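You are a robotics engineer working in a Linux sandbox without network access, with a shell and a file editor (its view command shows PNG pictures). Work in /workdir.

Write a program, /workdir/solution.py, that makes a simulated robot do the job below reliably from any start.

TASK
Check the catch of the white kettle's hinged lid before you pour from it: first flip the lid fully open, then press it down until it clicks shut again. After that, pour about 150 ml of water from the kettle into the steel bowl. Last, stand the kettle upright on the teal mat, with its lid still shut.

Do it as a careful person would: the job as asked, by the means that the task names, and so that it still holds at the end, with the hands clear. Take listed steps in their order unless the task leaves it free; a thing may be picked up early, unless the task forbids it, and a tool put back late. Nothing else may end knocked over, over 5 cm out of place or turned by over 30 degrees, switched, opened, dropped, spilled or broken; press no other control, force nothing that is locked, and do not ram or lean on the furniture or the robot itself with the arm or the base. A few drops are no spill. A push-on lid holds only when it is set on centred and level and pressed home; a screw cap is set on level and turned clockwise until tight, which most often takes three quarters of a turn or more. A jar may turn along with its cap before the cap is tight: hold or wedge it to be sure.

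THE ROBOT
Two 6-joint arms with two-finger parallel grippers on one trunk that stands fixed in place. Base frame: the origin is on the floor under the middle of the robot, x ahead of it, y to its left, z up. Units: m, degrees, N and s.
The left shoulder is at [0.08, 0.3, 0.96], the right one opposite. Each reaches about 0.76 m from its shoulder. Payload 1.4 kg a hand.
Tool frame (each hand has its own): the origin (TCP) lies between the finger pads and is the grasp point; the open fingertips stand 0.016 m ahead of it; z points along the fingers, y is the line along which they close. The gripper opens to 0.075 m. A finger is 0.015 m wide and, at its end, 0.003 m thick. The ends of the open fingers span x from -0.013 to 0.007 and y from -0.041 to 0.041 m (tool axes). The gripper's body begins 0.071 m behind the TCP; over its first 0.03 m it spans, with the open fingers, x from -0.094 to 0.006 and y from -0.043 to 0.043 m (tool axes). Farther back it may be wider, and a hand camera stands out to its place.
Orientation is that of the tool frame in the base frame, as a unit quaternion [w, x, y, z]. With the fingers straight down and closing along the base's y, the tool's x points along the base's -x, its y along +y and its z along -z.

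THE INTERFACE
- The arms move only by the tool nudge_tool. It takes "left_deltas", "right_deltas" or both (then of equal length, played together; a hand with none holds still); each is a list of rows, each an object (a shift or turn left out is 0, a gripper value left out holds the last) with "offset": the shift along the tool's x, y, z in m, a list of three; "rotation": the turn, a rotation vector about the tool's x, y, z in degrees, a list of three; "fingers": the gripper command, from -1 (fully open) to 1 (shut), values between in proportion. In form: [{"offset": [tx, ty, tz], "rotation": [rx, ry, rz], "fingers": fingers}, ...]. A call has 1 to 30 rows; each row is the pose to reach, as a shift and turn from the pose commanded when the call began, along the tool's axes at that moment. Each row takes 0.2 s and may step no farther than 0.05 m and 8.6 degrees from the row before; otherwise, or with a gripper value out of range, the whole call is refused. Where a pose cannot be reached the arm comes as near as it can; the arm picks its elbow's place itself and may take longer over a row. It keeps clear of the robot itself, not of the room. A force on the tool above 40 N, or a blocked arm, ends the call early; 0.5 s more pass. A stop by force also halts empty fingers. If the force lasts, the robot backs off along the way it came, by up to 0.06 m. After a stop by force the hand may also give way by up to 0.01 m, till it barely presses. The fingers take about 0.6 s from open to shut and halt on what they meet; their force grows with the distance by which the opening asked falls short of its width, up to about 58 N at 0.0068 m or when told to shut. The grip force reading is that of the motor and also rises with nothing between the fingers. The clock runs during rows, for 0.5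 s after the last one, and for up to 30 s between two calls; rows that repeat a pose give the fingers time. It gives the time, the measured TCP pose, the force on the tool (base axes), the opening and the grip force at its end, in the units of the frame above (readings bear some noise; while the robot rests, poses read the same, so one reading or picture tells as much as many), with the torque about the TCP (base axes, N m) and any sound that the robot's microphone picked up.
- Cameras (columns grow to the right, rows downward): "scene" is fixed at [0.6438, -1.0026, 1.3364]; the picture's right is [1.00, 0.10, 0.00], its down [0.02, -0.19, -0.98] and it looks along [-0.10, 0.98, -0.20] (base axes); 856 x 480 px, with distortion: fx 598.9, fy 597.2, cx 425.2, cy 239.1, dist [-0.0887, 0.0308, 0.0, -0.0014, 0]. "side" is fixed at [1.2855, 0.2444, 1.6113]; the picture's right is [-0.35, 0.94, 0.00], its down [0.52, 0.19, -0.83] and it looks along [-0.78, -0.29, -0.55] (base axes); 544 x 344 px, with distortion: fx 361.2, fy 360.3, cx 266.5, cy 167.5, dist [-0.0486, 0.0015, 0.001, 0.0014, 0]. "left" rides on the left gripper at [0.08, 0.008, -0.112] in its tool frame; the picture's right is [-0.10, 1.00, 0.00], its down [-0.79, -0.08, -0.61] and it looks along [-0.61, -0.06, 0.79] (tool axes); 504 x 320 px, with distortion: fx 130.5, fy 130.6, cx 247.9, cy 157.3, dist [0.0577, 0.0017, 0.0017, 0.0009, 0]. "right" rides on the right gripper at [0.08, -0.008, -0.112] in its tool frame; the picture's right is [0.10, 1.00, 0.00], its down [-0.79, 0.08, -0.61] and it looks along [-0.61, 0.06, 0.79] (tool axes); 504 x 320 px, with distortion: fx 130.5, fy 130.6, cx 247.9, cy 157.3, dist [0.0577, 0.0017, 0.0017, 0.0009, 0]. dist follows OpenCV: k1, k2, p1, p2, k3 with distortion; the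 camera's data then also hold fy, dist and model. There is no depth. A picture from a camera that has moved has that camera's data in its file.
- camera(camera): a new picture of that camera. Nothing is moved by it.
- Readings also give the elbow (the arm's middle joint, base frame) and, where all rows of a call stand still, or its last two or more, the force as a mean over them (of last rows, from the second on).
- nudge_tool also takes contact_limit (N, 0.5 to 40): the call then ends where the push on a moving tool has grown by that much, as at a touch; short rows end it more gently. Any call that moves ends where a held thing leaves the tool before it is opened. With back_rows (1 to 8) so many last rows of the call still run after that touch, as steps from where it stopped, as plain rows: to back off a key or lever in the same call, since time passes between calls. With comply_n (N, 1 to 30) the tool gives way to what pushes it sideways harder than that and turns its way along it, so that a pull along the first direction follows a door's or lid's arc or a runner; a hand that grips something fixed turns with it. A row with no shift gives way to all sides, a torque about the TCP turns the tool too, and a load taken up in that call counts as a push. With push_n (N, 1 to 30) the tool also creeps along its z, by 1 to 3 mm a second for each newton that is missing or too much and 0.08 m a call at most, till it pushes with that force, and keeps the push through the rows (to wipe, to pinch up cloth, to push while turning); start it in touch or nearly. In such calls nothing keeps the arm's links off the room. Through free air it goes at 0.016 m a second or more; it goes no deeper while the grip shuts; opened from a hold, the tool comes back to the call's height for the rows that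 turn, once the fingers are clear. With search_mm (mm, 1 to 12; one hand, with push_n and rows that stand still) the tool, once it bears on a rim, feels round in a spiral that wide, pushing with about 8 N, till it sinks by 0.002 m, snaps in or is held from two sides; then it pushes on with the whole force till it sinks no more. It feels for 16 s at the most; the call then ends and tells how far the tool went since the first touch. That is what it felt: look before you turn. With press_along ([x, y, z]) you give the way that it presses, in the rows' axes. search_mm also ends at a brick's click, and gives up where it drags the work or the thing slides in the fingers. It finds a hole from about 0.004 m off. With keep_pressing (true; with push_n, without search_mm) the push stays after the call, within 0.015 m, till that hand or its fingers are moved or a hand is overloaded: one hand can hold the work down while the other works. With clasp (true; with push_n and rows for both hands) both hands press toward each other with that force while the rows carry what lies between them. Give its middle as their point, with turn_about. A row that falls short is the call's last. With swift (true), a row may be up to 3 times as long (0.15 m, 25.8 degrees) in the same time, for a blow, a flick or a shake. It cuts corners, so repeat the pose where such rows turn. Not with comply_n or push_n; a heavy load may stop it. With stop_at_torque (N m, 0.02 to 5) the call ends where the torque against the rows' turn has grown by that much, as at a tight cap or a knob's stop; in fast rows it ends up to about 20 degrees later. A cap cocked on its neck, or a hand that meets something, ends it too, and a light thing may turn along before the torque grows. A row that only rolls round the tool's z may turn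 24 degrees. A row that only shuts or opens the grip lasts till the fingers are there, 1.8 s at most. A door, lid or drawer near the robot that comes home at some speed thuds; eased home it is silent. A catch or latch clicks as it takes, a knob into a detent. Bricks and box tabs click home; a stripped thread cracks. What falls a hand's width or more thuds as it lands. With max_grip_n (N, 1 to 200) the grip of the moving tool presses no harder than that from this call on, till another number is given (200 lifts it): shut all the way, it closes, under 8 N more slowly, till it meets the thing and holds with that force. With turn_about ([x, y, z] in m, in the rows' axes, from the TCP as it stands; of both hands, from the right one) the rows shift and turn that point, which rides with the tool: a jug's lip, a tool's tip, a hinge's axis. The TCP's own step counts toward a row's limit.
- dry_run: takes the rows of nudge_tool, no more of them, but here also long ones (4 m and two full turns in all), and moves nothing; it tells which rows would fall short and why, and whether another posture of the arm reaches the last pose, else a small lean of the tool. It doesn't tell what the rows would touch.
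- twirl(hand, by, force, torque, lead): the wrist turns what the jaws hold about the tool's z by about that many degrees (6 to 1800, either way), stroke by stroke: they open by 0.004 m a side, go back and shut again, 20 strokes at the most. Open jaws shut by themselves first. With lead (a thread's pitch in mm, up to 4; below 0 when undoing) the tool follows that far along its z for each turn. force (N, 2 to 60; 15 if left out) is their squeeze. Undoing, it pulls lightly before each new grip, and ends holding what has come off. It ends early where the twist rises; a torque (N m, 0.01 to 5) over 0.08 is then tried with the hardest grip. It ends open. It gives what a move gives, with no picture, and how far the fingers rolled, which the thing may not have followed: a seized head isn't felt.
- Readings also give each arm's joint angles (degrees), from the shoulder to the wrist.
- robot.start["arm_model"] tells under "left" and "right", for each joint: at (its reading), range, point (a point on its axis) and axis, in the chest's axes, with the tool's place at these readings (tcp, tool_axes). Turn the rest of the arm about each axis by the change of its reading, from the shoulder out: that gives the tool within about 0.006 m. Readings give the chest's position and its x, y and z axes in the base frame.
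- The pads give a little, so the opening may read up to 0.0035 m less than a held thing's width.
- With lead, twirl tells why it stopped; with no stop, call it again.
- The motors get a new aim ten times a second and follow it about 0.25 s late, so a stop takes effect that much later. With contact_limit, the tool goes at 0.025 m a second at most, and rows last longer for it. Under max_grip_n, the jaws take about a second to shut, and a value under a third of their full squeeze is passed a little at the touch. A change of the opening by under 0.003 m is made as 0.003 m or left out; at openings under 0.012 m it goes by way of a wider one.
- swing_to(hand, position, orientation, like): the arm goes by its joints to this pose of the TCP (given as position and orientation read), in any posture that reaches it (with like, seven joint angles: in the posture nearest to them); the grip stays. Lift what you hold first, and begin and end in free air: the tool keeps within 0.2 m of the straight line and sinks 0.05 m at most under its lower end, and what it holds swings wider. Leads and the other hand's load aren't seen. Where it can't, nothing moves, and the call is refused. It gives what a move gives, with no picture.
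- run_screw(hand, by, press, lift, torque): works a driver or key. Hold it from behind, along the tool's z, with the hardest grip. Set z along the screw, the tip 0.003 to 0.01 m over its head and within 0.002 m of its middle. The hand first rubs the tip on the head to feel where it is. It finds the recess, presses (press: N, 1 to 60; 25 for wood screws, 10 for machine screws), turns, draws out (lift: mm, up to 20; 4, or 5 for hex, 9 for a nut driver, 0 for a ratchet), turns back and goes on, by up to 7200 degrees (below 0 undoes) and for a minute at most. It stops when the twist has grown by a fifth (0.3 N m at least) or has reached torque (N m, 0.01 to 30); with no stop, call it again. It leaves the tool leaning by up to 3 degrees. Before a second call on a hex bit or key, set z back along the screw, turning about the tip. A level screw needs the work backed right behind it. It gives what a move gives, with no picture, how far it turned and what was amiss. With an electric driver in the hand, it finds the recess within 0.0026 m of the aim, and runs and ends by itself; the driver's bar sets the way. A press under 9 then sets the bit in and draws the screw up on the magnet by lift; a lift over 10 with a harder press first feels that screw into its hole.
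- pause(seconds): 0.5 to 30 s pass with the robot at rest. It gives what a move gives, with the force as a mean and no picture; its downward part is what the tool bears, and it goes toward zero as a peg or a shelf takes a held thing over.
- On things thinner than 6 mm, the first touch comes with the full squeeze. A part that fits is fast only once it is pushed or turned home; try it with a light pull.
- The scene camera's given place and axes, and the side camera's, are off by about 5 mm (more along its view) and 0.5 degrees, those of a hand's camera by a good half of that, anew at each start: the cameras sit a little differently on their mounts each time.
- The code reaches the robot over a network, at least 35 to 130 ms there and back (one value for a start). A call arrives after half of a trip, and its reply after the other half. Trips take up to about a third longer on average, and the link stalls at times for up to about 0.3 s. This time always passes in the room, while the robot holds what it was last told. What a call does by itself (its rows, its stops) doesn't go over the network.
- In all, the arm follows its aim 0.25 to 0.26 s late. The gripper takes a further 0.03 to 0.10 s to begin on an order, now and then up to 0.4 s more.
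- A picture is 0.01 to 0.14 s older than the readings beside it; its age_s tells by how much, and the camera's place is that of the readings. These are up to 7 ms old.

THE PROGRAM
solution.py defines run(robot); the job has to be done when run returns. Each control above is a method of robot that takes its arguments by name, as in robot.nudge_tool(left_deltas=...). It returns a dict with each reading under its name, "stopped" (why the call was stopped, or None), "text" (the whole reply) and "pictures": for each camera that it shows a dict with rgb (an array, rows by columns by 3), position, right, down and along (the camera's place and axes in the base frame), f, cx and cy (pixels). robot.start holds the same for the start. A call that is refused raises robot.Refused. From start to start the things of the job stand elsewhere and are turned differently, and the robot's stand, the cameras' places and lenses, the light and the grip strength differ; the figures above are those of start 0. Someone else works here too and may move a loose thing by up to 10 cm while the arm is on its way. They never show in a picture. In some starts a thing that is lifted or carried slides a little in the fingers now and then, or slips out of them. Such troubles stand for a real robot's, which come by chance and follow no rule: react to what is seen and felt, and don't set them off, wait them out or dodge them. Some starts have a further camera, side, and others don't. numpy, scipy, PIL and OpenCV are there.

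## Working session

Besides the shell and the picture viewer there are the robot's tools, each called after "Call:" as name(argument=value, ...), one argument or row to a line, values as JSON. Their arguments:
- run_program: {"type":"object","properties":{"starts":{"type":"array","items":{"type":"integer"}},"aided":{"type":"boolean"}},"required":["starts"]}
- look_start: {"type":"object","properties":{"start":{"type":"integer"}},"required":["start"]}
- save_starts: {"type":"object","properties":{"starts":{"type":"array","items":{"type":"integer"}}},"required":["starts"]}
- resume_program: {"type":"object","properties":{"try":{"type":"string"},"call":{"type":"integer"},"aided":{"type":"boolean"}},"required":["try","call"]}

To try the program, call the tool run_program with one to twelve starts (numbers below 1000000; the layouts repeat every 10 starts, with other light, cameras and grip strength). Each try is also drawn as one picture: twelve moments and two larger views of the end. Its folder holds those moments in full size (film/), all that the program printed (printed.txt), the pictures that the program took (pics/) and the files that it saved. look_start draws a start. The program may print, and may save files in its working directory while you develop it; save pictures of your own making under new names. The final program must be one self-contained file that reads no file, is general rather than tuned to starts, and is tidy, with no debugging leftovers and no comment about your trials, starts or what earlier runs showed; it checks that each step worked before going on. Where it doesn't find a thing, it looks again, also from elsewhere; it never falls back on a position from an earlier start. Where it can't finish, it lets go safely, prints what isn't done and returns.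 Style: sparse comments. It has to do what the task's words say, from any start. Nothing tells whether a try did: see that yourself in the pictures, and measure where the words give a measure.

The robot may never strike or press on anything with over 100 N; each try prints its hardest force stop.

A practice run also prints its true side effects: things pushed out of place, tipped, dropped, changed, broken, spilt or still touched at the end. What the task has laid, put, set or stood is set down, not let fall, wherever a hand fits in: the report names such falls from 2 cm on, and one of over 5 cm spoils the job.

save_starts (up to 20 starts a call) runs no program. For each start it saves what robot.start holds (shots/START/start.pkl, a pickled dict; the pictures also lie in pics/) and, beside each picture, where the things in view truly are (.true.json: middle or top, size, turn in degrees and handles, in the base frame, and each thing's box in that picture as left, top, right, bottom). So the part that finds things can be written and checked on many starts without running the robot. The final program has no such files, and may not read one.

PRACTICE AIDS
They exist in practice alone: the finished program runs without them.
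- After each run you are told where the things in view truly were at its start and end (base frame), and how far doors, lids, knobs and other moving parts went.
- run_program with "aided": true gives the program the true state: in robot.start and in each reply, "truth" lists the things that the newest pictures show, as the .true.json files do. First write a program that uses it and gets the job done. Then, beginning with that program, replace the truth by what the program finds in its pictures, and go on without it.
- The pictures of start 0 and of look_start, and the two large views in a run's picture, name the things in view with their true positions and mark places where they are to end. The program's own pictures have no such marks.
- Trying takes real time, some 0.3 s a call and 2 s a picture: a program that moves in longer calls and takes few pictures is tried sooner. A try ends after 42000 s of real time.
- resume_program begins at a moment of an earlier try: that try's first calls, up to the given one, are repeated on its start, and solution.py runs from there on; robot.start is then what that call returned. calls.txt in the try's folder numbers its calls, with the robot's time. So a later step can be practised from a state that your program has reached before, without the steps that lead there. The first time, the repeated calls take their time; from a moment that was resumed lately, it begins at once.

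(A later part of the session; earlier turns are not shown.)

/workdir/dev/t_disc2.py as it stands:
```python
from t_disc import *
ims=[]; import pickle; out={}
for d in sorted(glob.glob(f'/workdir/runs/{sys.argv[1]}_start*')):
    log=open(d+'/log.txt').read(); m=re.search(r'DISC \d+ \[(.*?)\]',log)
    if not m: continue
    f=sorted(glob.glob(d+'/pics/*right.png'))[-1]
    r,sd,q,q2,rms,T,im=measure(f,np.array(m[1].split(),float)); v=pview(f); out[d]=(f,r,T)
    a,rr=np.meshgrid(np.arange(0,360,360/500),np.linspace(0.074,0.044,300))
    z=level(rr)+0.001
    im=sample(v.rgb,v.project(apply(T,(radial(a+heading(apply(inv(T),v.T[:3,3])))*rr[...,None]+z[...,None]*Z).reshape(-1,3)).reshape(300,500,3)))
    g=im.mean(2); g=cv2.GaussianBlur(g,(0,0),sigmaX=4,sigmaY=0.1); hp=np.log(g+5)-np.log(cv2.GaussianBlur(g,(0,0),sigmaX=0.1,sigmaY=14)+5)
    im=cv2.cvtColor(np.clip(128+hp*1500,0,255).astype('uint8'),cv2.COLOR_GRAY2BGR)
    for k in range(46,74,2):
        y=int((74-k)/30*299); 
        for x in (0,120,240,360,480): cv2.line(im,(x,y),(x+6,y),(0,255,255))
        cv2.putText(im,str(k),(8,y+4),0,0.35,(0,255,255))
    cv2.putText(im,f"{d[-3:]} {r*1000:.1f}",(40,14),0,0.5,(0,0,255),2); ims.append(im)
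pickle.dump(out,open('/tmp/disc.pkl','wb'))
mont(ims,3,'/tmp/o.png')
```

```bash
cd /workdir/src; sed -n 1,300p d_job.py
```

```text
# ---- the job

def grasp(lean, azimuth, place):
    """The tool coming from this azimuth, leaning down, with its camera below."""
    return pose(turn(Z, azimuth) @ turn(Y, -90 - lean) @ turn(Z, 180), place)


def knob_grasp(lean, azimuth=0, lid=0, knob=(-0.0035, 0, 0.0095)):
    return grasp(lean, azimuth, apply(about(HINGE, Y, lid), KNOB)) @ inv(pose(p=knob))


def handle_grasp(side):
    """From the side, with one finger through the handle, and the way back out."""
    out = Y if side == "right" else -Y
    T = pose(turn(Y, -3.9), (0.1263, 0, 0.085)) @ grasp(15, heading(out), -0.028 * out) @ pose(p=(-0.002, 0, -0.016))
    return T, out


def mass_centre(tilt):
    return np.array([np.interp(tilt, [0, 90], [0.012, 0.004]), 0, np.interp(tilt, [0, 70, 95], [0.06, 0.075, 0.079])])


def pouring(bowl, azimuth, tilt):
    """The kettle tilted toward the azimuth, its spout well inside the bowl's rim and its body clear of it."""
    inside, t = 0.08, np.radians(np.maximum(tilt, 1))
    height = np.maximum(np.minimum(inside / np.tan(t) + 0.04, 0.195 * np.cos(t) + 0.045), 0.05)
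    spout = bowl - (BOWL_RADIUS - inside) * radial(azimuth) + np.multiply.outer(BOWL_HEIGHT + height, Z)
    return pose(turn(Z, azimuth + 180) @ turn(Y, -tilt), spout) @ pose(p=-SPOUT)


def around(place, reach, yaws):
    """Places to stand the kettle near this one, clear of the table's front edge."""
    steps = np.arange(-reach, reach + 0.001, 0.02)
    return np.concatenate([standing(place + (x, y, 0), yaws) for x in steps for y in steps
                           if np.hypot(x, y) <= reach + 0.001 and place[0] + x > min(0.42, place[0] + reach - 0.01)])


class Flow:
    """Estimates the water poured from noisy weighings. Each guess holds the tilt at which the water begins to run,
    the millilitres that a further degree frees, and the share of the freed water that runs out in a second."""

    def __init__(self):
        guesses = np.meshgrid(np.arange(SAFE_TILT - 3, 115, 0.2), np.linspace(16, 23, 5), np.geomspace(0.22, 0.55, 5))
        self.onset, self.slope, self.pace = (g.ravel() for g in guesses)
        self.out = np.zeros(len(self.onset))
        self.totals, self.terms = [self.out - 12], [(0, 0, 30)]  # the drift to be expected
        self.poured = self.freed = self.load = 0

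    def add(self, load, tilt, side, seconds):
        freed = np.maximum(self.slope * (tilt - self.onset), self.out)
        self.out = self.out + (freed - self.out) * (1 - np.exp(-self.pace * seconds))
        # The true total stays the same; its reading also holds the friction and a small drift with the tilt.
        self.totals.append(load / WATER + self.out)
        self.terms.append((1, side, tilt - SAFE_TILT))
        A, totals = np.array(self.terms), np.array(self.totals)
        cost = np.sum((totals - A @ (np.linalg.pinv(A) @ totals)) ** 2, 0) / (2 * 12 ** 2)
        belief = np.exp(cost.min() - cost)
        self.poured, self.freed, total = np.average([self.out, freed, totals[1:].mean(0)], 1, belief)
        self.load = (total - self.poured) * WATER


class Job:
    def __init__(self, robot):
        self.link = Link(robot)
        self.left, self.right = Arm(self.link, "left"), Arm(self.link, "right")
        self.fixed = [name for name in ("scene", "side") if name in robot.start["pictures"]]
        self.level = {}
        self.kettle = self.bowl = self.mat = None
        self.holder = self.held = None  # the arm on the handle, and its tool in the kettle's frame
        self.weight, self.opened, self.lifted, self.poured = 11, False, False, 0
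        self.exits = {}  # for a hand at the kettle: its way out
        self.way_back = []  # for the kettle over the bowl

    # -- finding

    def fixed_views(self):
        views = []
        for name in self.fixed:
            view = self.link.view(name)
            if name not in self.level:  # the bowl's apparent size tells how far the camera's pitch is off
                T, score = find_round(view, bowl_outline)
                self.level[name] = np.clip(T[2, 3] - TABLE, -0.025, 0.025) if score > 0.45 else 0
            view.T[2, 3] -= self.level[name]
            views.append(view)
        return views

    def find(self, name, finder, views=None, least=0.36):
        """Gives the place on the table and the views and poses that agree on it. Free hands move aside and look too."""
        free = [arm for arm in (self.left, self.right) if arm not in self.exits]
        for yaw in (None, -50, 5, 35):
            if yaw is not None:
                for arm in free:
                    self.rest(arm, yaw if arm is free[0] else -50)
                views = self.fixed_views() + [arm.view() for arm in free]
            found = [(view, *finder(view)) for view in views or self.fixed_views()]
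            _, best, top = max(found, key=lambda f: f[2])
            if top > least:
                found = [f for f in found if f[2] > least and apart(f[1], best)[0] < 0.04]
                place = np.average([T[:3, 3] for _, T, _ in found], 0, [score ** 2 for _, _, score in found])
                return np.r_[place[:2], TABLE], found
        raise Trouble(f"the {name} is not to be seen")

    def find_kettle(self, views=None, yaw=None):
        last = None if self.kettle is None else self.kettle[:3, 3]
        place, found = self.find("kettle", lambda view: find_round(view, round_outline, last), views)
        if yaw is None:
            yaws = np.arange(0, 360, 5)
            yaw = yaws[np.argmax(sum(yaw_scores(view, T, yaws) for view, T, _ in found))]
        self.kettle = standing(place, yaw)

    def find_bowl(self, views=None):
        self.bowl = self.find("bowl", lambda view: find_round(view, bowl_outline, self.bowl), views)[0]

    def find_mat(self, K, views=None):
        self.mat = self.find("mat", lambda view: find_mat(view, K), views, 0.25)[0] + MAT_HEIGHT * Z

    def survey(self):
        views = self.fixed_views()
        self.find_bowl(views)
        self.find_kettle(views)

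    def sight(self, arm, K):
        """The kettle's pose as this hand's camera sees it, that is with the hand's own errors."""
        T, score = find_near(arm.view(), K)
        if score < 0.48:
            raise Trouble(f"the {arm.side} hand has lost sight of the kettle")
        return T

    # -- going to and from the kettle

    def room(self, T, balls=HAND):
        return clearance(T, balls, self.bowl, BOWL_RADIUS, BOWL_HEIGHT)

    def travel(self, arm, target):
        """A free move, over the top where the direct way passes near the kettle or the bowl."""
        options = []
        for rise in (0, 0.06, 0.12):
            q = arm.chain.inverse(np.array([arm.goal, target]))
            middle = q.mean(0) - rise * np.array([0, 200, 0, 0, 0, 0])
            way = arm.way([arm.chain.forward(middle), target], True)[4:-4]
            free = min(self.room(way).min(), clearance(way, HAND, self.kettle[:3, 3], 0.1, 0.225).min()) if self.kettle is not None else 1
            options.append((min(free, 0.04) - 0.01 * rise, middle))
        arm.go(arm.chain.forward(max(options, key=lambda o: o[0])[1]), target, by_joints=True, step=0.038)

    def rest(self, arm, yaw=-25):
        arm.bias = np.zeros(6)
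        self.travel(arm, arm.chain.forward([yaw, -30, 85, 65, 90, 0]))

    def close_in(self, arm, K, hold, offsets):
        """Goes to a grasp in stages, with a look after each."""
        for offset in offsets:
            self.exits[arm] = [K @ shift(hold, d) for d in offsets[-2::-1]]
            arm.settle(arm.reachable(K @ shift(hold, offset)), 0.002 + 0.02 * norm(offset), fingers=HALF_OPEN)
            K, before = self.sight(arm, K), K
            if apart(K @ hold, before @ hold)[0] > 0.03:
                raise Trouble("the kettle has moved")
        if apart(arm.now, K @ hold)[0] > 0.003:
            arm.settle(arm.reachable(K @ hold))
        return K

    def withdraw(self, arm):
        if arm in self.exits:
            arm.relax()
            arm.grip(HALF_OPEN, max_grip_n=200)
            if arm is self.holder:
                self.holder = None
            arm.go(*self.exits.pop(arm), step=0.025)

    def start_over(self):
        if self.lifted and self.holder.opening > 0.014:
            self.put_aside([self.holder], np.arange(140, 226, 5))
        self.lifted, self.way_back = False, []
        for arm in (self.left, self.right):
            self.withdraw(arm)
            self.rest(arm)
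        self.survey()

    def persist(self, action, times):
        for attempt in range(times):
            try:
                if attempt:
                    self.start_over()
                return action()
            except Trouble as trouble:
                if attempt == times - 1:
                    raise
                print(f"Trying again: {trouble}.")

    def hover(self):
        """Brings the left camera to where it sees the whole kettle."""
        arm, place = self.left, self.kettle[:3, 3]
        azimuth = heading(arm.chain.base - place)
        spots = np.array([standing(place, azimuth) @ shift(knob_grasp(30), (back, 0, 0.06)) for back in np.arange(0.06, 0.25, 0.02)])
        self.travel(arm, spots[np.argmax(np.minimum(arm.chain.margin(spots), 8))])
        K = self.sight(arm, self.kettle)
        self.find_kettle(yaw=yaw_of(K))
        return K

    def take_knob(self, K, lean, azimuth):
        arm, hold = self.left, knob_grasp(lean, azimuth)
        arm.go(arm.reachable(K @ shift(hold, 0.04 * Z)), by_joints=True, fingers=HALF_OPEN)
        K = self.close_in(arm, self.sight(arm, K), hold, [0.035 * Z, 0.012 * Z, 0 * Z])
        arm.go(shift(arm.goal, -0.009 * Z))  # until the fingertips rest on the lid
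        arm.grip(1, max_grip_n=200)
        if not 0.016 < arm.opening < 0.028:
            raise Trouble("the knob is not between the fingers")
        arm.relax()
        return self.sight(arm, K)

    def take_handle(self, arm):
        if self.handle_margin(arm, self.kettle) < -1:
            raise Trouble("the handle is out of reach")
        hold, out = handle_grasp(arm.side)
        start = 0.09 * out + (0.02, 0, 0.1)
        self.travel(arm, self.kettle @ shift(hold, start))
        K = self.close_in(arm, self.sight(arm, self.kettle), hold, [0.08 * out + 0.015 * Z, 0.045 * out + 0.004 * Z, 0 * Z])
        self.exits[arm].append(K @ shift(hold, start))
        arm.grip(1, max_grip_n=200)
        self.holder, self.held = arm, inv(K) @ arm.now
        self.look_at_grip()
        arm.calibrate(self.held, self.kettle[:3, 3])

    def look_at_grip(self):
        arm = self.holder
        if arm.opening > 0.024:  # the fingers may have given and be shutting again
            self.link.call("pause", seconds=1.5)
        if not 0.014 < arm.opening < 0.03:
            raise Trouble("the handle is not between the fingers")
        T, score = find_held(arm.view(), arm.now @ inv(self.held), self.held[:3, 3])
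        if score < 0.35:
            raise Trouble("the kettle has slipped in the fingers")
        self.held = inv(T) @ arm.now

    # -- turning the kettle's handle toward the robot

    def handle_margin(self, arm, K):
        """Degrees to spare for taking and lifting a kettle that stands so; a hand near the bowl counts against it."""
        hold, out = handle_grasp(arm.side)
        before, centre = K @ shift(hold, 0.08 * out + 0.015 * Z), apply(inv(hold), mass_centre(0))
        return np.min([arm.chain.margin(before), arm.chain.margin(K @ shift(hold, LOW * Z), -self.weight * Z, centre),
                       200 * (np.min([self.room(before), self.room(K @ hold), self.room(K, BODY)], 0) - 0.02)], 0)

    def working_margin(self, K):
        hold = handle_grasp("right")[0]
        knob = [self.left.chain.margin(K @ knob_grasp(45), -25 * Z, np.zeros(3)), self.left.chain.margin(K @ shift(knob_grasp(45), 0.035 * Z))]
        raised = self.right.chain.margin(self.right.raised(K, HIGH) @ hold, -self.weight * Z, apply(inv(hold), mass_centre(0)))
        return np.min([self.handle_margin(self.right, K), 2 * np.min(knob, 0), raised + 3], 0)

    def plan_stroke(self, K):
        """Lean and azimuth of the grasp, and the turn and shift of the next stroke."""
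        chain, place, yaw = self.left.chain, K[:3, 3], yaw_of(K)
        spots = around(place, 0.12, np.arange(140, 191, 5))
        target = spots[np.argmax(np.minimum(self.working_margin(spots), 15) - 50 * norm(spots[:, :3, 3] - place, axis=1))]
        avoid = heading(self.bowl - place) if norm(self.bowl - place) < 0.29 else 30
        wanted, way = (yaw_of(target) - avoid) % 360 - (yaw - avoid) % 360, target[:3, 3] - place
        if abs(wanted) < min(norm(way) / 0.0012, 40):  # the kettle slides easily only while it turns
            wanted = 60 if wanted >= 0 else -60
        way = way * min(1, 0.0006 * min(abs(wanted), 80) / (norm(way) + 1e-6))
        facing, azimuths, options = heading(chain.base - place), np.arange(-60, 61, 5), []
        for lean in range(45, 19, -5):
            first, last = [np.minimum(*[chain.margin(standing(p + up, facing + azimuths) @ knob_grasp(lean)) for up in (0, 0.04 * Z)]) > 4
                           for p in (place, place + way)]
            first &= (lean > 42) | (np.abs(wrap(facing + azimuths - yaw)) > 32)  # keeps the camera off the handle
            for a in azimuths[first] if last.any() else []:
                sweep = np.clip(wanted, azimuths[last][0] - a, azimuths[last][-1] - a)
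                options.append((abs(wanted - sweep) + 1.2 * (45 - lean) + 0.1 * abs(a + sweep / 2), lean, facing + a - yaw, sweep))
        if not options:
            raise Trouble("the knob is out of reach")
        return (*min(options)[1:], way)

    def face_handle(self):
        arm = self.left
        for strokes in range(8):
            K = self.hover()
            if self.working_margin(self.kettle) > (4 if strokes else 6):
                return K
            lean, azimuth, sweep, way = self.plan_stroke(self.kettle)
            K = self.take_knob(K, lean, azimuth)
            hold = inv(K) @ arm.goal
            t = np.linspace(0, 1, 13)[1:]
            stroke = shift(K @ standing((0, 0, 0), sweep * t), np.outer(t, way)) @ hold
            stroke = stroke[(arm.chain.margin(stroke) > 0) | (t < 0.3)]
            self.exits[arm] = [shift(stroke[-1], 0.04 * Z)]
            arm.go(*stroke, step=0.018)
            self.withdraw(arm)
            self.kettle = standing(self.kettle[:3, 3] + way, yaw_of(self.kettle) + 0.9 * sweep)
        raise Trouble("the handle won't come round")

    # -- the lid

    def pull_catch(self):
        """Pulls the knob up harder and harder while the other hand holds the kettle down."""
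        left, right = self.left, self.right
        at_knob, free = apply(inv(self.held), KNOB), False
        with contextlib.suppress(Trouble):
            for pull in range(4, 35, 2):
                height = left.now[2, 3] - apply(right.now, at_knob)[2]
                right.go(right.goal, force=min(pull - 4, 21) * Z, point=at_knob)
```

```bash
cd /workdir/src; sed -n 300,600p d_job.py
```

```text
                right.go(right.goal, force=min(pull - 4, 21) * Z, point=at_knob)
                left.go(left.goal, force=-pull * Z, point=np.zeros(3))
                free = left.now[2, 3] - apply(right.now, at_knob)[2] - height > 0.012 or left.now[2, 3] - left.goal[2, 3] > 0.02
                if free or left.opening < 0.006:
                    break
        left.relax()
        right.go(right.goal, force=0 * Z, step=0.045)
        if not free or left.opening < 0.006:
            raise Trouble("the catch hasn't let go")

    def swing_lid(self, mount, knob, to):
        """Leads the knob round the hinge. The kettle rides on the right hand, the knob on the left. Gives the angle reached."""
        def angle():
            spoke = apply(inv(self.right.now @ mount) @ self.left.now, knob) - HINGE
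            return np.degrees(np.arctan2(spoke[2], -spoke[0]) - np.arctan2(*((KNOB - HINGE)[[2, 0]] * [1, -1])))

        angles = np.linspace(angle(), to, 8)[1:]
        way = self.right.now @ mount @ knob_grasp(np.interp(angles, [0, 82], [45, 25]), 0, angles, knob)
        self.exits[self.left] = [shift(way[-1], 0.04 * Z)]
        self.left.go(*way, step=0.012)
        return angle()

    def flip_lid(self, K):
        mount, knob = inv(self.right.now) @ K, apply(inv(self.left.now) @ K, KNOB)
        self.pull_catch()
        self.left.grip(1, max_grip_n=12)  # lets the knob turn between the pads
        with contextlib.suppress(Trouble):
            self.opened = any(self.swing_lid(mount, knob, to) > 81 for to in (102, 112)) and self.left.opening > 0.006
            self.link.clicked = False
            self.swing_lid(mount, knob, -2)
            if self.opened and self.left.opening > 0.006:
                return
        self.left.relax()
        self.left.grip(HALF_OPEN)
        self.swing_lid(mount, 0.05 * Z, 85)  # the lid may still stand open: the fingertips push it over
        self.left.grip(1)
        self.swing_lid(mount, 0.025 * Z, 15)
        raise Trouble("the lid hasn't followed the hand")

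    def lid_gives(self):
        """Tries the lid with a light pull."""
        arm = self.left
        arm.relax()
        arm.grip(1, max_grip_n=12)
        height = arm.now[2, 3]
        arm.go(arm.goal, force=-6 * Z, point=np.zeros(3))
        risen = arm.now[2, 3] - height
        arm.go(arm.goal, force=0 * Z)
        return risen > 0.003

    def press_lid(self):
        arm = self.left
        arm.grip(1, max_grip_n=200)
        for push in range(4, 33, 4):
            try:
                arm.go(arm.goal, force=push * Z, point=np.zeros(3))
            except Refusal:  # the aim of so hard a push lies within the other hand
                self.withdraw(self.right)
                self.rest(self.right)
            if self.link.clicked:
                break
        arm.go(arm.goal, force=0 * Z)
        if not self.link.clicked and self.lid_gives():
            raise Trouble("the lid hasn't clicked shut")

    def check_lid(self):
        K = self.face_handle()
        self.left.go(K @ shift(knob_grasp(35), (0.03, 0, 0.05)), by_joints=True)
        self.take_handle(self.right)
        K = self.take_knob(self.sight(self.left, K), 45, 0)
        self.link.clicked = False
        if not self.opened:
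            self.flip_lid(K)
        self.press_lid()
        self.withdraw(self.left)
        self.rest(self.left)

    # -- carrying

    @property
    def carried(self):
        return self.holder.truly @ inv(self.held)

    def carry(self, *poses, tilt=0, share=1, step=0.045):
        """Takes the kettle through these poses, bearing this share of its weight in the end."""
        self.holder.go(*[self.holder.as_read(K @ self.held) for K in poses], force=-share * self.weight * Z,
                       point=apply(inv(self.held), mass_centre(tilt)), step=step)

    def check_grip(self):
        self.look_at_grip()
        slip, middle = handle_grasp(self.holder.side)[0] @ inv(self.held), 0.085 * Z
        if norm(apply(slip, middle) - middle) > 0.018 or slip[2, 2] < np.cos(np.radians(16)):
            raise Trouble("the kettle has slid in the fingers")

    def lift(self):
        self.look_at_grip()
        home, self.holder.bias = self.carried, np.zeros(6)
        self.kettle, self.lifted = standing(self.kettle[:3, 3], yaw_of(home)), True
        self.carry(home, share=0.75, step=0.04)
        self.carry(shift(home, 0.06 * Z), step=0.025)
        self.check_grip()

    def come_back(self):
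        if self.way_back:
            self.carry(self.way_back[0], tilt=ENTRY_TILT)
            self.carry(self.way_back[1])
            self.way_back = []

    def bring_over(self, K):
        """Carries the kettle well above the table and comes down to just over this place."""
        arm = self.holder
        with contextlib.suppress(Trouble):
            self.look_at_grip()
        here = standing(np.r_[self.carried[:2, 3], TABLE], yaw_of(self.carried))
        way = [arm.raised(T, 0.1) for T in (here, K)] if apart(here, K)[0] > 0.04 else []
        self.carry(*way[int(self.carried[2, 3] > TABLE + 0.09):], shift(K, LOW * Z))

    def set_down(self, K):
        arm = self.holder
        self.carry(shift(K, 0.02 * Z), step=0.015)
        self.carry(K, share=0.7, step=0.015)
        self.carry(K, share=0, step=0.025)
        self.kettle, self.lifted = standing(np.r_[K[:2, 3], TABLE], yaw_of(K)), False
        out = handle_grasp(arm.side)[1]
        self.exits[arm] = [shift(arm.now, K[:3, :3] @ d) for d in (0.045 * out + 0.004 * Z, 0.08 * out + 0.015 * Z, 0.09 * out + (0.02, 0, 0.1))]

    def put_aside(self, arms, yaws):
        """Stands the kettle near its last place, where these arms can take it."""
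        self.come_back()
        place = self.kettle[:3, 3]
        spots = around(place, 0.08, yaws)
        margins = np.min([self.handle_margin(arm, spots) for arm in arms], 0)
        distance, angle = apart(spots, self.kettle)
        spot = spots[np.argmax(np.minimum(margins, 12) - 60 * distance - 0.02 * angle)]
        self.bring_over(spot)
        self.set_down(spot)

    # -- pouring

    def entry(self, azimuth):
        return shift(pouring(self.bowl, azimuth, ENTRY_TILT), 0.04 * Z)

    def plan_pour(self):
        """The direction of pouring that leaves the joints the most room, on the way and at full tilt."""
        def margin(azimuth):
            way = blend(self.right.raised(self.kettle, HIGH), self.entry(azimuth), np.linspace(0.2, 1, 5))
            poses = np.concatenate([way, pouring(self.bowl, azimuth, np.array([SAFE_TILT, 85, 100]))])
            return self.right.chain.margin(poses @ self.held, -self.weight * Z, apply(inv(self.held), mass_centre(70))).min()

        return max(range(-110, -44, 5), key=margin)

    def bowl_has_moved(self):
        before = self.bowl
        self.find_bowl()
        moved = norm(self.bowl - before) > 0.02
        self.bowl = self.bowl if moved else before
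        return moved

    def dose(self, azimuth, wanted):
        """Tilts the kettle little by little and weighs it by the wrist's sag, bobbing so that the friction cancels."""
        arm, held, already = self.holder, self.held, self.poured
        flow, count, clock = Flow(), 0, self.link.time

        def bob(tilt, weigh=True):
            nonlocal count, clock
            side, count = (-1) ** count, count + 1
            arm.goal, arm.point = arm.as_read(pouring(self.bowl, azimuth, tilt) @ held), apply(inv(held), mass_centre(tilt))
            arm.hop(shift(arm.aim(arm.goal, arm.force, arm.point), 0.007 * side * Z))
            if count % 4 == 2 and (tilt == SAFE_TILT or flow.freed - flow.poured < 25):
                self.check_grip()
                if count % 12 == 10 and self.bowl_has_moved():
                    raise Trouble("the bowl has moved")
            if weigh:
                reached = np.degrees(np.arccos((arm.truly @ inv(held))[2, 2]))
                flow.add(arm.load(apply(inv(self.held), mass_centre(tilt))), reached, side, self.link.time - clock)
            self.poured, clock = already + flow.poured, self.link.time

        def weigh_at_rest(tilt):
            for step in np.arange(tilt - 9, SAFE_TILT, -9):
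                bob(step, False)
            for n in range(12):
                bob(SAFE_TILT, n > 1)

        tilt = SAFE_TILT
        weigh_at_rest(tilt)
        for short in (25, 10, 10):  # stops a little early at first, and tops up after weighing
            for step in np.arange(tilt - 1, SAFE_TILT, -9)[::-1]:
                bob(step, False)
            for _ in range(70):
                tilt = min(tilt + np.clip((wanted + 35 - flow.freed) / 90, 0, 1.3), FULL_TILT)
                bob(tilt)
                if flow.poured > wanted - short:
                    break
            weigh_at_rest(tilt)
            if flow.poured > wanted - 14 or tilt == FULL_TILT:
                break
            tilt -= 2
        self.weight = flow.load

    def pour(self):
        arm = self.right
        if self.poured > AMOUNT - 25:
            return
        if self.holder is None and self.working_margin(self.kettle) < 2:
            self.check_lid()  # turning the kettle by its knob may undo the catch
        if self.holder is None:
            self.take_handle(arm)
        self.lift()
        self.carry(arm.raised(self.kettle, HIGH))
        self.find_bowl()
        for _ in range(3):
            self.check_grip()
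            azimuth = self.plan_pour()
            self.way_back = [self.entry(azimuth), arm.raised(self.kettle, HIGH)]
            self.carry(self.entry(azimuth), tilt=ENTRY_TILT)
            if not self.bowl_has_moved():
                break
        self.check_grip()
        self.carry(pouring(self.bowl, azimuth, SAFE_TILT), tilt=SAFE_TILT)
        self.dose(azimuth, AMOUNT - self.poured)
        self.come_back()
        if self.poured < AMOUNT - 35:
            raise Trouble(f"only about {self.poured:.0f} ml have run out")

    # -- putting it on the mat

    def plan_stand(self, arm):
        """The best pose on the mat for this arm, and its margin. Gives up a little of the centring for reach."""
        inward = radial(heading(arm.chain.base - self.mat))
        spots = np.concatenate([standing(self.mat + d * inward, np.arange(130, 260, 5)) for d in (0, 0.01, 0.02, 0.03)])
        margins = self.handle_margin(arm, spots)
        offsets = norm(spots[:, :3, 3] - self.mat, axis=1)
        best = np.argmax(np.minimum(margins, 0.02 * margins) - 200 * offsets)
        return spots[best], margins[best] - 200 * offsets[best]

    def pass_to(self, arm):
        """Has the kettle lifted by this arm, by way of the table if the other one holds it or is nearer."""
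        other = self.left if arm is self.right else self.right
        if self.holder is None and self.handle_margin(arm, self.kettle) < 1:
            self.take_handle(other)
            self.lift()
        if self.holder is other:
            self.put_aside([arm, other], np.arange(180, 226, 5))
            self.withdraw(other)
            self.rest(other)
            self.find_kettle(yaw=yaw_of(self.kettle))
        if self.holder is None:
            self.take_handle(arm)
            self.lift()

    def off_centre(self):
        views = self.fixed_views()
        self.find_kettle(views, yaw_of(self.kettle))
        self.find_mat(self.kettle, views)
        return (self.mat - self.kettle[:3, 3]) * [1, 1, 0]

    def stand_on_mat(self):
        self.find_mat(self.carried if self.holder else self.kettle)
        arm = max((self.left, self.right), key=lambda arm: min(self.plan_stand(arm)[1], 4) + (arm is self.holder))
        self.pass_to(arm)
        correction = np.zeros(3)
        for tolerance in (0.016, 0.02, 0.025, 0.03):
            mat, (spot, _) = self.mat, self.plan_stand(arm)
            if self.handle_margin(arm, spot) < -6:
                raise Trouble("the mat is out of reach")
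            self.bring_over(shift(spot, correction))
            self.find_mat(self.carried)
            if norm(self.mat - mat) > 0.02:
                continue
            self.set_down(shift(spot, correction))
            miss = self.off_centre() + (spot[:3, 3] - mat)
            if norm(miss) < tolerance:
                break
            correction = np.clip(correction + miss, -0.03, 0.03)
            self.lift()
        else:
            raise Trouble("the kettle doesn't come to the middle of the mat")
        self.withdraw(arm)
        self.rest(arm)
        if norm(self.off_centre()) > 0.05:
            raise Trouble("the kettle doesn't stand on the mat")


def run(robot):
    job = Job(robot)
    steps = [("check the lid's catch", job.check_lid), ("pour the water", job.pour), ("stand the kettle on the mat", job.stand_on_mat)]
    try:
        job.start_over()
        while steps:
            job.persist(steps[0][1], 6)
            steps.pop(0)
    except Trouble as trouble:
        print(f"Not done: {', '.join(name for name, _ in steps)}. Reason: {trouble}.")
        with contextlib.suppress(Trouble):
            job.start_over()
```

```bash
cd /workdir/dev; cp /tmp/o.png /tmp/o1.png; python3 t_disc2.py 043; cd ../src; cat c_arm.py x_log.py x_dry.py x_wet.py
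```

```text
# ---- moving

class Link:
    """The robot with its newest readings, and whether a click has been heard."""

    def __init__(self, robot):
        self.robot, self.reply, self.clicked = robot, robot.start, False

    def call(self, name, **arguments):
        try:
            self.reply = getattr(self.robot, name)(**arguments)
        except self.robot.Refused as refusal:
            raise Refusal(f"a move was refused ({refusal})") from refusal
        self.clicked |= "click" in self.reply["text"].lower()
        return self.reply

    @property
    def time(self):
        return self.reply["time_s"]

    def view(self, camera):
        return View(self.robot.camera(camera=camera)["pictures"][camera])


class Arm:
    """One arm. The goal is where the tool should read; the command leads it by the give of the soft joints."""

    def __init__(self, link, side):
        self.link, self.side = link, side
        self.chain = Chain(link.robot.start, side)
        self.command = self.goal = self.now
        self.bias, self.force, self.point = np.zeros(6), np.zeros(3), np.zeros(3)
        self.error = np.zeros(6)  # the true joint angles less their readings
        self.mount = np.eye(4), 0.5  # where the fingers appear in the tool's frame, and how well they were seen

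    def read(self, name):
        return self.link.reply[f"{self.side}_{name}"]

    @property
    def now(self):
        return pose(Rotation.from_quat(np.roll(self.read("orientation"), -1)).as_matrix(), self.read("position"))

    @property
    def opening(self):
        return self.read("finger_gap")

    @property
    def truly(self):
        return self.chain.forward(self.chain.inverse(self.now) + self.error)

    def as_read(self, T):
        return self.chain.forward(self.chain.inverse(T) - self.error)

    def calibrate(self, held, place):
        """Estimates the joints' errors from a thing in the hand that is known to stand upright at this place."""
        K = self.chain.forward(self.chain.inverse(self.now) + np.eye(7, 6, -1)) @ inv(held)
        misfit = np.column_stack([(K[:, :3, 3] - place) / [0.008, 0.008, 0.003], K[:, :2, 2] / 0.02])
        J = misfit[1:] - misfit[0]
        self.error = -np.linalg.solve(J @ J.T + np.diag(JOINT_SPREAD ** -2), J @ misfit[0])

    def raised(self, K, height):
        """This pose higher up, and drawn in so that it stays within reach."""
        return shift(K, height * Z + 0.45 * (height - LOW) * radial(heading(self.chain.base - K[..., :3, 3])))

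    def reachable(self, T):
        """This pose, turned from the present one no farther than the joints allow."""
        options = pose(blend(self.goal, T, np.linspace(1, 0, 11))[:, :3, :3], T[:3, 3])
        return options[np.argmax(np.minimum(self.chain.margin(options), 2))]

    def load(self, point):
        """The weight at a point of the tool that explains the sag of elbow and wrist, friction and all."""
        q, shares = np.delete(self.read("joint angles"), 2), np.array([0, 0, 0.9, 1, 0, 0])
        return (q - self.chain.inverse(self.command)) @ shares / (self.chain.sag(q + self.error, -Z, point) @ shares)

    def aim(self, T, force, point, extra=0):
        q = self.chain.inverse(T)
        q = q - self.chain.sag(q, force, point) + self.bias + extra
        return self.chain.forward(np.clip(q, self.chain.low + 0.3, self.chain.high - 0.3))

    def check(self, reply):
        if reply["stopped"] or "out of reach" in reply["text"]:
            self.command = self.goal = self.now
            self.bias, self.force = np.zeros(6), np.zeros(3)
            raise Trouble(f"the {self.side} arm was stopped ({reply['stopped'] or 'out of reach'})")

    def rows(self, poses, fingers=None, **options):
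        for first in range(0, len(poses), 30):
            part = np.array(poses[first:first + 30])
            rows = [{"offset": offset.tolist(), "rotation": np.degrees(rotation).tolist(), **({} if fingers is None else {"fingers": fingers})}
                    for offset, rotation in zip(apply(inv(self.command), part[:, :3, 3]), twist(self.command, part))]
            reply = self.link.call("nudge_tool", **{self.side + "_deltas": rows}, **options)
            self.command = part[-1]
            self.check(reply)

    def hop(self, T):
        reply = self.link.call("swing_to", hand=self.side, position=T[:3, 3].tolist(), like=np.insert(self.chain.inverse(T), 2, 0).tolist(),
                               orientation=np.roll(Rotation.from_matrix(T[:3, :3]).as_quat(), 1).tolist())
        self.command = T
        self.check(reply)

    def way(self, targets, by_joints=False):
        stops, t = [self.goal, *targets], np.linspace(0, 1, 21)[1:]
        if by_joints:
            q = self.chain.inverse(np.array(stops))
            return self.chain.forward(np.concatenate([a + np.outer(t, b - a) for a, b in zip(q, q[1:])]))
        return np.concatenate([blend(A, B, t) for A, B in zip(stops, stops[1:])])

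    def go(self, *targets, force=None, point=None, by_joints=False, step=0.03, fingers=None):
        """Moves through the targets while the force borne changes evenly to the one given."""
        force = self.force if force is None else force
        self.point = self.point if point is None else point
        way = self.way(targets, by_joints)
        forces = self.force + np.outer(np.linspace(0, 1, len(way) + 1)[1:], force - self.force)
        aims = np.concatenate([[self.command], self.aim(way, forces, self.point)])
        distance, angle = apart(aims[:-1], aims[1:])
        length = np.r_[0, np.cumsum(np.maximum(distance, angle / 200) / step + 1e-9)]
        at = np.interp(np.linspace(0, length[-1], int(np.ceil(length[-1])) + 1)[1:], length, np.arange(len(length)))
        k = np.minimum(at.astype(int), len(length) - 2)
        poses = blend(aims[k], aims[k + 1], at - k)
        self.goal, self.force = way[-1], force
        # Rows that end with a large lead count as blocked, so a loaded arm goes in short swings.
        if np.abs(self.chain.inverse(self.goal) - self.chain.inverse(poses[-1])).max() < 6 and step < 0.04:
            self.rows(poses, fingers)
        else:
            for T in poses:
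                self.hop(T)

    def settle(self, target, tolerance=0.002, **options):
        self.go(target, **options)
        for _ in range(4):
            distance, angle = apart(self.goal, self.now)
            if distance < tolerance and angle < 700 * tolerance:
                break
            error = self.chain.inverse(self.goal) - self.chain.inverse(self.now)
            self.bias = np.clip(self.bias + 0.8 * error, -4, 4)
            self.go(self.goal)

    def grip(self, fingers, **options):
        try:
            self.rows([self.command] * 2, fingers, **options)
        except Trouble:  # once more from where the hand has come to
            self.rows([self.command] * 2, fingers, **options)

    def relax(self):
        """Stays where the hand is and stops pushing."""
        self.bias = np.zeros(6)
        with contextlib.suppress(Trouble):
            self.go(self.now, force=np.zeros(3), step=0.039)

    def view(self):
        """A picture, its camera's place put right by how the open fingers appear."""
        view, tool = self.link.view(self.side), self.now
        if self.opening > 0.04:
            T, score = fit(view, lambda eye: finger_outline(eye, self.opening), tool, MOUNT_SPREAD, (10, 8, 6, 4, 3, 2, 2), (0.08, 0, -0.112))
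            self.mount = best_of([self.mount, (inv(tool) @ T, score)])
        view.T = tool @ inv(tool @ self.mount[0]) @ view.T
        view.hide_gripper(tool, self.opening)
        return view


HAND = np.array([(-0.005, 0, -0.005, 0.03), (-0.025, 0, -0.05, 0.045), (-0.044, 0, -0.09, 0.06), (-0.044, 0, -0.166, 0.05),
                 (0.03, 0, -0.115, 0.025), (0.075, 0, -0.115, 0.03)])
BODY = np.concatenate([np.column_stack([SHELL, np.zeros(len(SHELL))]), [(*SPOUT, 0), (0.055, -0.095, 0.02, 0.015), (0.125, 0, 0.04, 0.012)]])


def clearance(T, balls, place, radius, height):
    """The distance from balls (middle, radius) that ride on T to an upright cylinder."""
    P = apply(T, balls[:, :3]) - place
    return np.min(np.hypot(np.maximum(norm(P[..., :2], axis=-1) - radius, 0), np.maximum(P[..., 2] - height, 0)) - balls[:, 3], -1)


# ======== dev only
import time, pickle, sys, traceback
np.set_printoptions(precision=4, suppress=True, linewidth=200)
T0 = time.time(); SHOTS = []; TRUTH = {}
def f(v, n=3): return np.array2string(np.asarray(v, float), precision=n, floatmode='fixed', suppress_small=True)
def tstr():
    s = ''
    if 'kettle lid' in TRUTH: s += f" lid {TRUTH['kettle lid']['now']} {TRUTH['kettle lid']['centre']}"
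    if 'kettle' in TRUTH: k = TRUTH['kettle']; s += f" yaw {k['yaw']} tilt {k['tilt']} foot {k['foot_top_z'][0]}"
    return s
def say(link, *a): print(f"[{link.reply['time_s']:6.1f} {time.time()-T0:5.0f} #{getattr(link,'n',0)}]", *a, flush=True)
_call = Link.call
def call(self, name, **kw):
    r = _call(self, name, **kw); self.n = getattr(self, 'n', 0) + 1
    ex = [l for l in r['text'].split('\n') if l and not l.startswith(('left_', 'right_', 'time_s', 'chest', 'left joints', 'right joints', 'stops so far'))]
    if ex: say(self, '>>', name, ex)
    return r
Link.call = call
def view(self, camera):
    r = self.robot.camera(camera=camera); self.n = getattr(self, 'n', 0) + 1
    TRUTH.clear(); TRUTH.update({t['name']: t for t in r.get('truth') or []}); self.last = dict(camera=camera, n=self.n, truth=r.get('truth'))
    return View(r['pictures'][camera])
Link.view = view
_near = find_near
def find_near(*a):
    r = _near(*a); BEST[0] = r[1]; return r
_fit = fit; BEST = [0]
def fit(*a, **k):
    r = _fit(*a, **k); BEST[0] = max(BEST[0], r[1] * (a[3] is not MOUNT_SPREAD)); return r
def wrapm(cls, name, after):
    old = getattr(cls, name)
    def new(self, *a, **k):
        BEST[0] = 0
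        try: r = old(self, *a, **k)
        except Trouble as e:
            say(self.link, 'TROUBLE in', name, e, 'best', round(BEST[0], 2), tstr()); raise
        after(self, r, *a, **k); return r
    setattr(cls, name, new)
def keep(self, arm, K, prior, tag):
    SHOTS.append(dict(self.link.last, tool=arm.now, gap=arm.opening, K=K, prior=prior, tag=tag)); pickle.dump(SHOTS, open('shots.pkl', 'wb'))
def a_sight(self, T, arm, K, *a, **k):
    keep(self, arm, T, K, 'sight'); say(self.link, '   mount', f(arm.mount[0][:3, 3] * 1000, 1), round(arm.mount[1], 2), 'knob', f(apply(inv(arm.now) @ T, KNOB) * 1000, 1), arm.opening); rel = inv(T) @ arm.now
    say(self.link, '  sight', arm.side[0], round(BEST[0], 2), 'K', f(T[:3, 3]), 'yaw', round(yaw_of(T)), 'up', f(T[:2, 2], 2), 'tool', f(rel[:3, 3]), tstr())
wrapm(Job, 'sight', a_sight)
def a_grip(self, r):
    arm = self.holder; K = arm.now @ inv(self.held); keep(self, arm, K, K, 'grip'); K = self.carried
    say(self.link, '  grip', arm.side[0], round(BEST[0], 2), arm.opening, 'held', f(self.held[:3, 3]), f(self.held[:3, 2], 2), 'com', f(apply(inv(self.held), [0.008, 0, 0.08]), 4), 'K', f(K[:3, 3]), 'up', f(K[:3, 2], 2), 'W', round(self.weight, 2), tstr())
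wrapm(Job, 'look_at_grip', a_grip)
wrapm(Job, 'find', lambda self, r, name, *a: say(self.link, 'find', name, f(r[0]), f([x[2] for x in r[1]], 2), tstr() if name == 'kettle' else [t['centre'] for n, t in TRUTH.items() if n.endswith(name)]))
wrapm(Job, 'find_kettle', lambda self, r, *a, **k: say(self.link, '   yaw', round(yaw_of(self.kettle))))
wrapm(Job, 'plan_stroke', lambda self, r, K: say(self.link, 'stroke', r[0], round(wrap(r[1])), round(r[2]), f(r[3]), 'margin', round(self.working_margin(K))))
wrapm(Job, 'check_grip', lambda *a: None)
wrapm(Arm, 'calibrate', lambda self, *a: say(self.link, 'calibrated', f(self.error, 1)))
wrapm(Job, 'plan_pour', lambda self, r: say(self.link, 'pour az', r))
wrapm(Job, 'plan_stand', lambda self, r, arm: say(self.link, 'stand', arm.side, round(yaw_of(r[0])), round(r[1], 1)))
def peek(self, tag):
    self.link.view('scene'); L, R = self.left, self.right
    say(self.link, tag, 'gaps', L.opening, R.opening, 'errL', f((L.now - L.goal)[:3, 3] * 1000, 0), 'errR', f((R.now - R.goal)[:3, 3] * 1000, 0), 'F', f(L.force, 0), f(R.force, 0), tstr())
wrapm(Job, 'pull_catch', lambda self, r: peek(self, 'popped'))
wrapm(Job, 'swing_lid', lambda self, r, K, knob, to: peek(self, f'swung {to} est {r:.1f}'))
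wrapm(Job, 'press_lid', lambda self, r: peek(self, 'pressed'))
_over = Job.bring_over
def bring_over(self, K): _over(self, K); self.link.view('scene'); say(self.link, 'over', f(K[:3, 3]), 'carried', f(self.carried[:3, 3]), tstr())
Job.bring_over = bring_over
for _n in ('take_knob', 'take_handle', 'lift', 'set_down', 'withdraw', 'pass_to', 'bring_over', 'check_lid', 'start_over', 'put_aside', 'come_back', 'pour', 'stand_on_mat'):
    wrapm(Job, _n, lambda self, r, *a, _n=_n: say(self.link, '==', _n, 'gaps', self.left.opening, self.right.opening))
_go = Arm.go
def go(self, *t, **k):
    _go(self, *t, **k)
    if k.get('force') is not None and len(t) == 1 and not k.get('step', 0) == 0.045:
        q = self.chain.inverse(self.now)
        say(self.link, '     go', self.side[0], 'F', round(self.force[2], 1), 'at', f(self.now[:3, 3], 4), 'err', f((self.now - self.goal)[:3, 3] * 1000, 0), 'lag', f(q - self.chain.inverse(self.command), 1), self.opening)
Arm.go = go
_run = run
def run(robot):
    import io
    real = sys.stdout; buf = open('log.txt', 'w', buffering=1); sys.stdout = buf
    try: _run(robot)
    finally:
        sys.stdout = real; buf.close()
        print(''.join(l[:110].rstrip() + '\n' for l in open('log.txt') if any(k in l for k in ('Trying', 'Not done', 'WEIGH', 'DOSE', 'DISC'))), end='')
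ENTRY_TILT = SAFE_TILT = 45
def dose(self, azimuth, wanted):
    arm = self.holder; C = arm.command; r = []
    for i in range(8):
        arm.hop(shift(C, 0.007 * (-1) ** i * Z)); r.append(arm.load(arm.point))
    say(self.link, 'WEIGH', f(r, 2), round(np.mean(r[2:]), 2)); self.look_at_grip(); self.poured = 150
Job.dose = dose
_add = Flow.add; JOB = []; BOBS = []
def add(self, load, tilt, side, seconds):
    _add(self, load, tilt, side, seconds); job = JOB[0]; arm = job.holder; q = arm.chain.inverse(arm.now)
    BOBS.append(dict(t=job.link.time, load=load, tilt=tilt, side=side, seconds=seconds, q=q, cmd=arm.chain.inverse(arm.command), held=job.held, joints=arm.read('joint angles'), force=arm.read('wrist_force'), moment=arm.read('moment'), error=arm.error))
    pickle.dump(BOBS, open('bobs.pkl', 'wb'))
    say(job.link, f'   bob {side:2d} tilt {tilt:5.1f} load {load:6.2f} poured {self.poured:4.0f} freed {self.freed:4.0f} lag', f(q - BOBS[-1]['cmd'], 2), 'q', f(q, 0))
Flow.add = add
_init = Job.__init__
def init(self, robot): _init(self, robot); JOB.append(self)
Job.__init__ = init
wrapm(Job, 'dose', lambda self, r, az, wanted: print(f"DOSE {self.poured:.0f} ml, weight {self.weight:.2f}, max tilt {max(b['tilt'] for b in BOBS):.1f}, bobs {len(BOBS)}, real {time.time() - T0:.0f}"))
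def disc_pose(job, arm):
    rng = np.random.default_rng(0); n = 60000
    q = np.column_stack([heading(job.bowl - arm.chain.base) + rng.uniform(-20, 20, n), rng.uniform(-10, 60, n), rng.uniform(42, 120, n), rng.uniform(-40, 80, n), 90 + rng.uniform(-25, 25, n), rng.choice([-112, 112], n)])
    T = arm.chain.forward(q); eye = apply(T, (0.08, 0, -0.112)); d = job.bowl - eye
    along = T[:, :3, :3] @ np.array([-0.61, 0, 0.79]); tip = unit(T[:, :3, 3] - eye)
    room = clearance(T, HAND, job.bowl, BOWL_RADIUS, BOWL_HEIGHT)
    ok = (room > 0.03) & (np.abs(np.sum(d * T[:, :3, 1], 1)) < 1.0 * np.sum(d * along, 1)) & (np.abs(np.sum(d * np.cross(along, T[:, :3, 1]), 1)) < 0.55 * np.sum(d * along, 1)) & (np.sum(unit(d) * tip, 1) < 0.94) & (norm(d[:, :2], axis=1) < 0.09) & (clearance(T, HAND, job.kettle[:3, 3], 0.13, 0.23) > 0.03)
    i = np.argmin(np.where(ok, norm(d, axis=1), 9)); return T[i], norm(d[i]) if ok[i] else 9
_stand = Job.stand_on_mat
def stand_on_mat(self):
    _stand(self); arm = self.right
    T, d = disc_pose(self, arm)
    if d < 1:
        self.travel(arm, arm.as_read(T)); arm.view(); say(self.link, 'DISC', self.link.n, f(self.bowl), round(d, 2))
Job.stand_on_mat = stand_on_mat
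```

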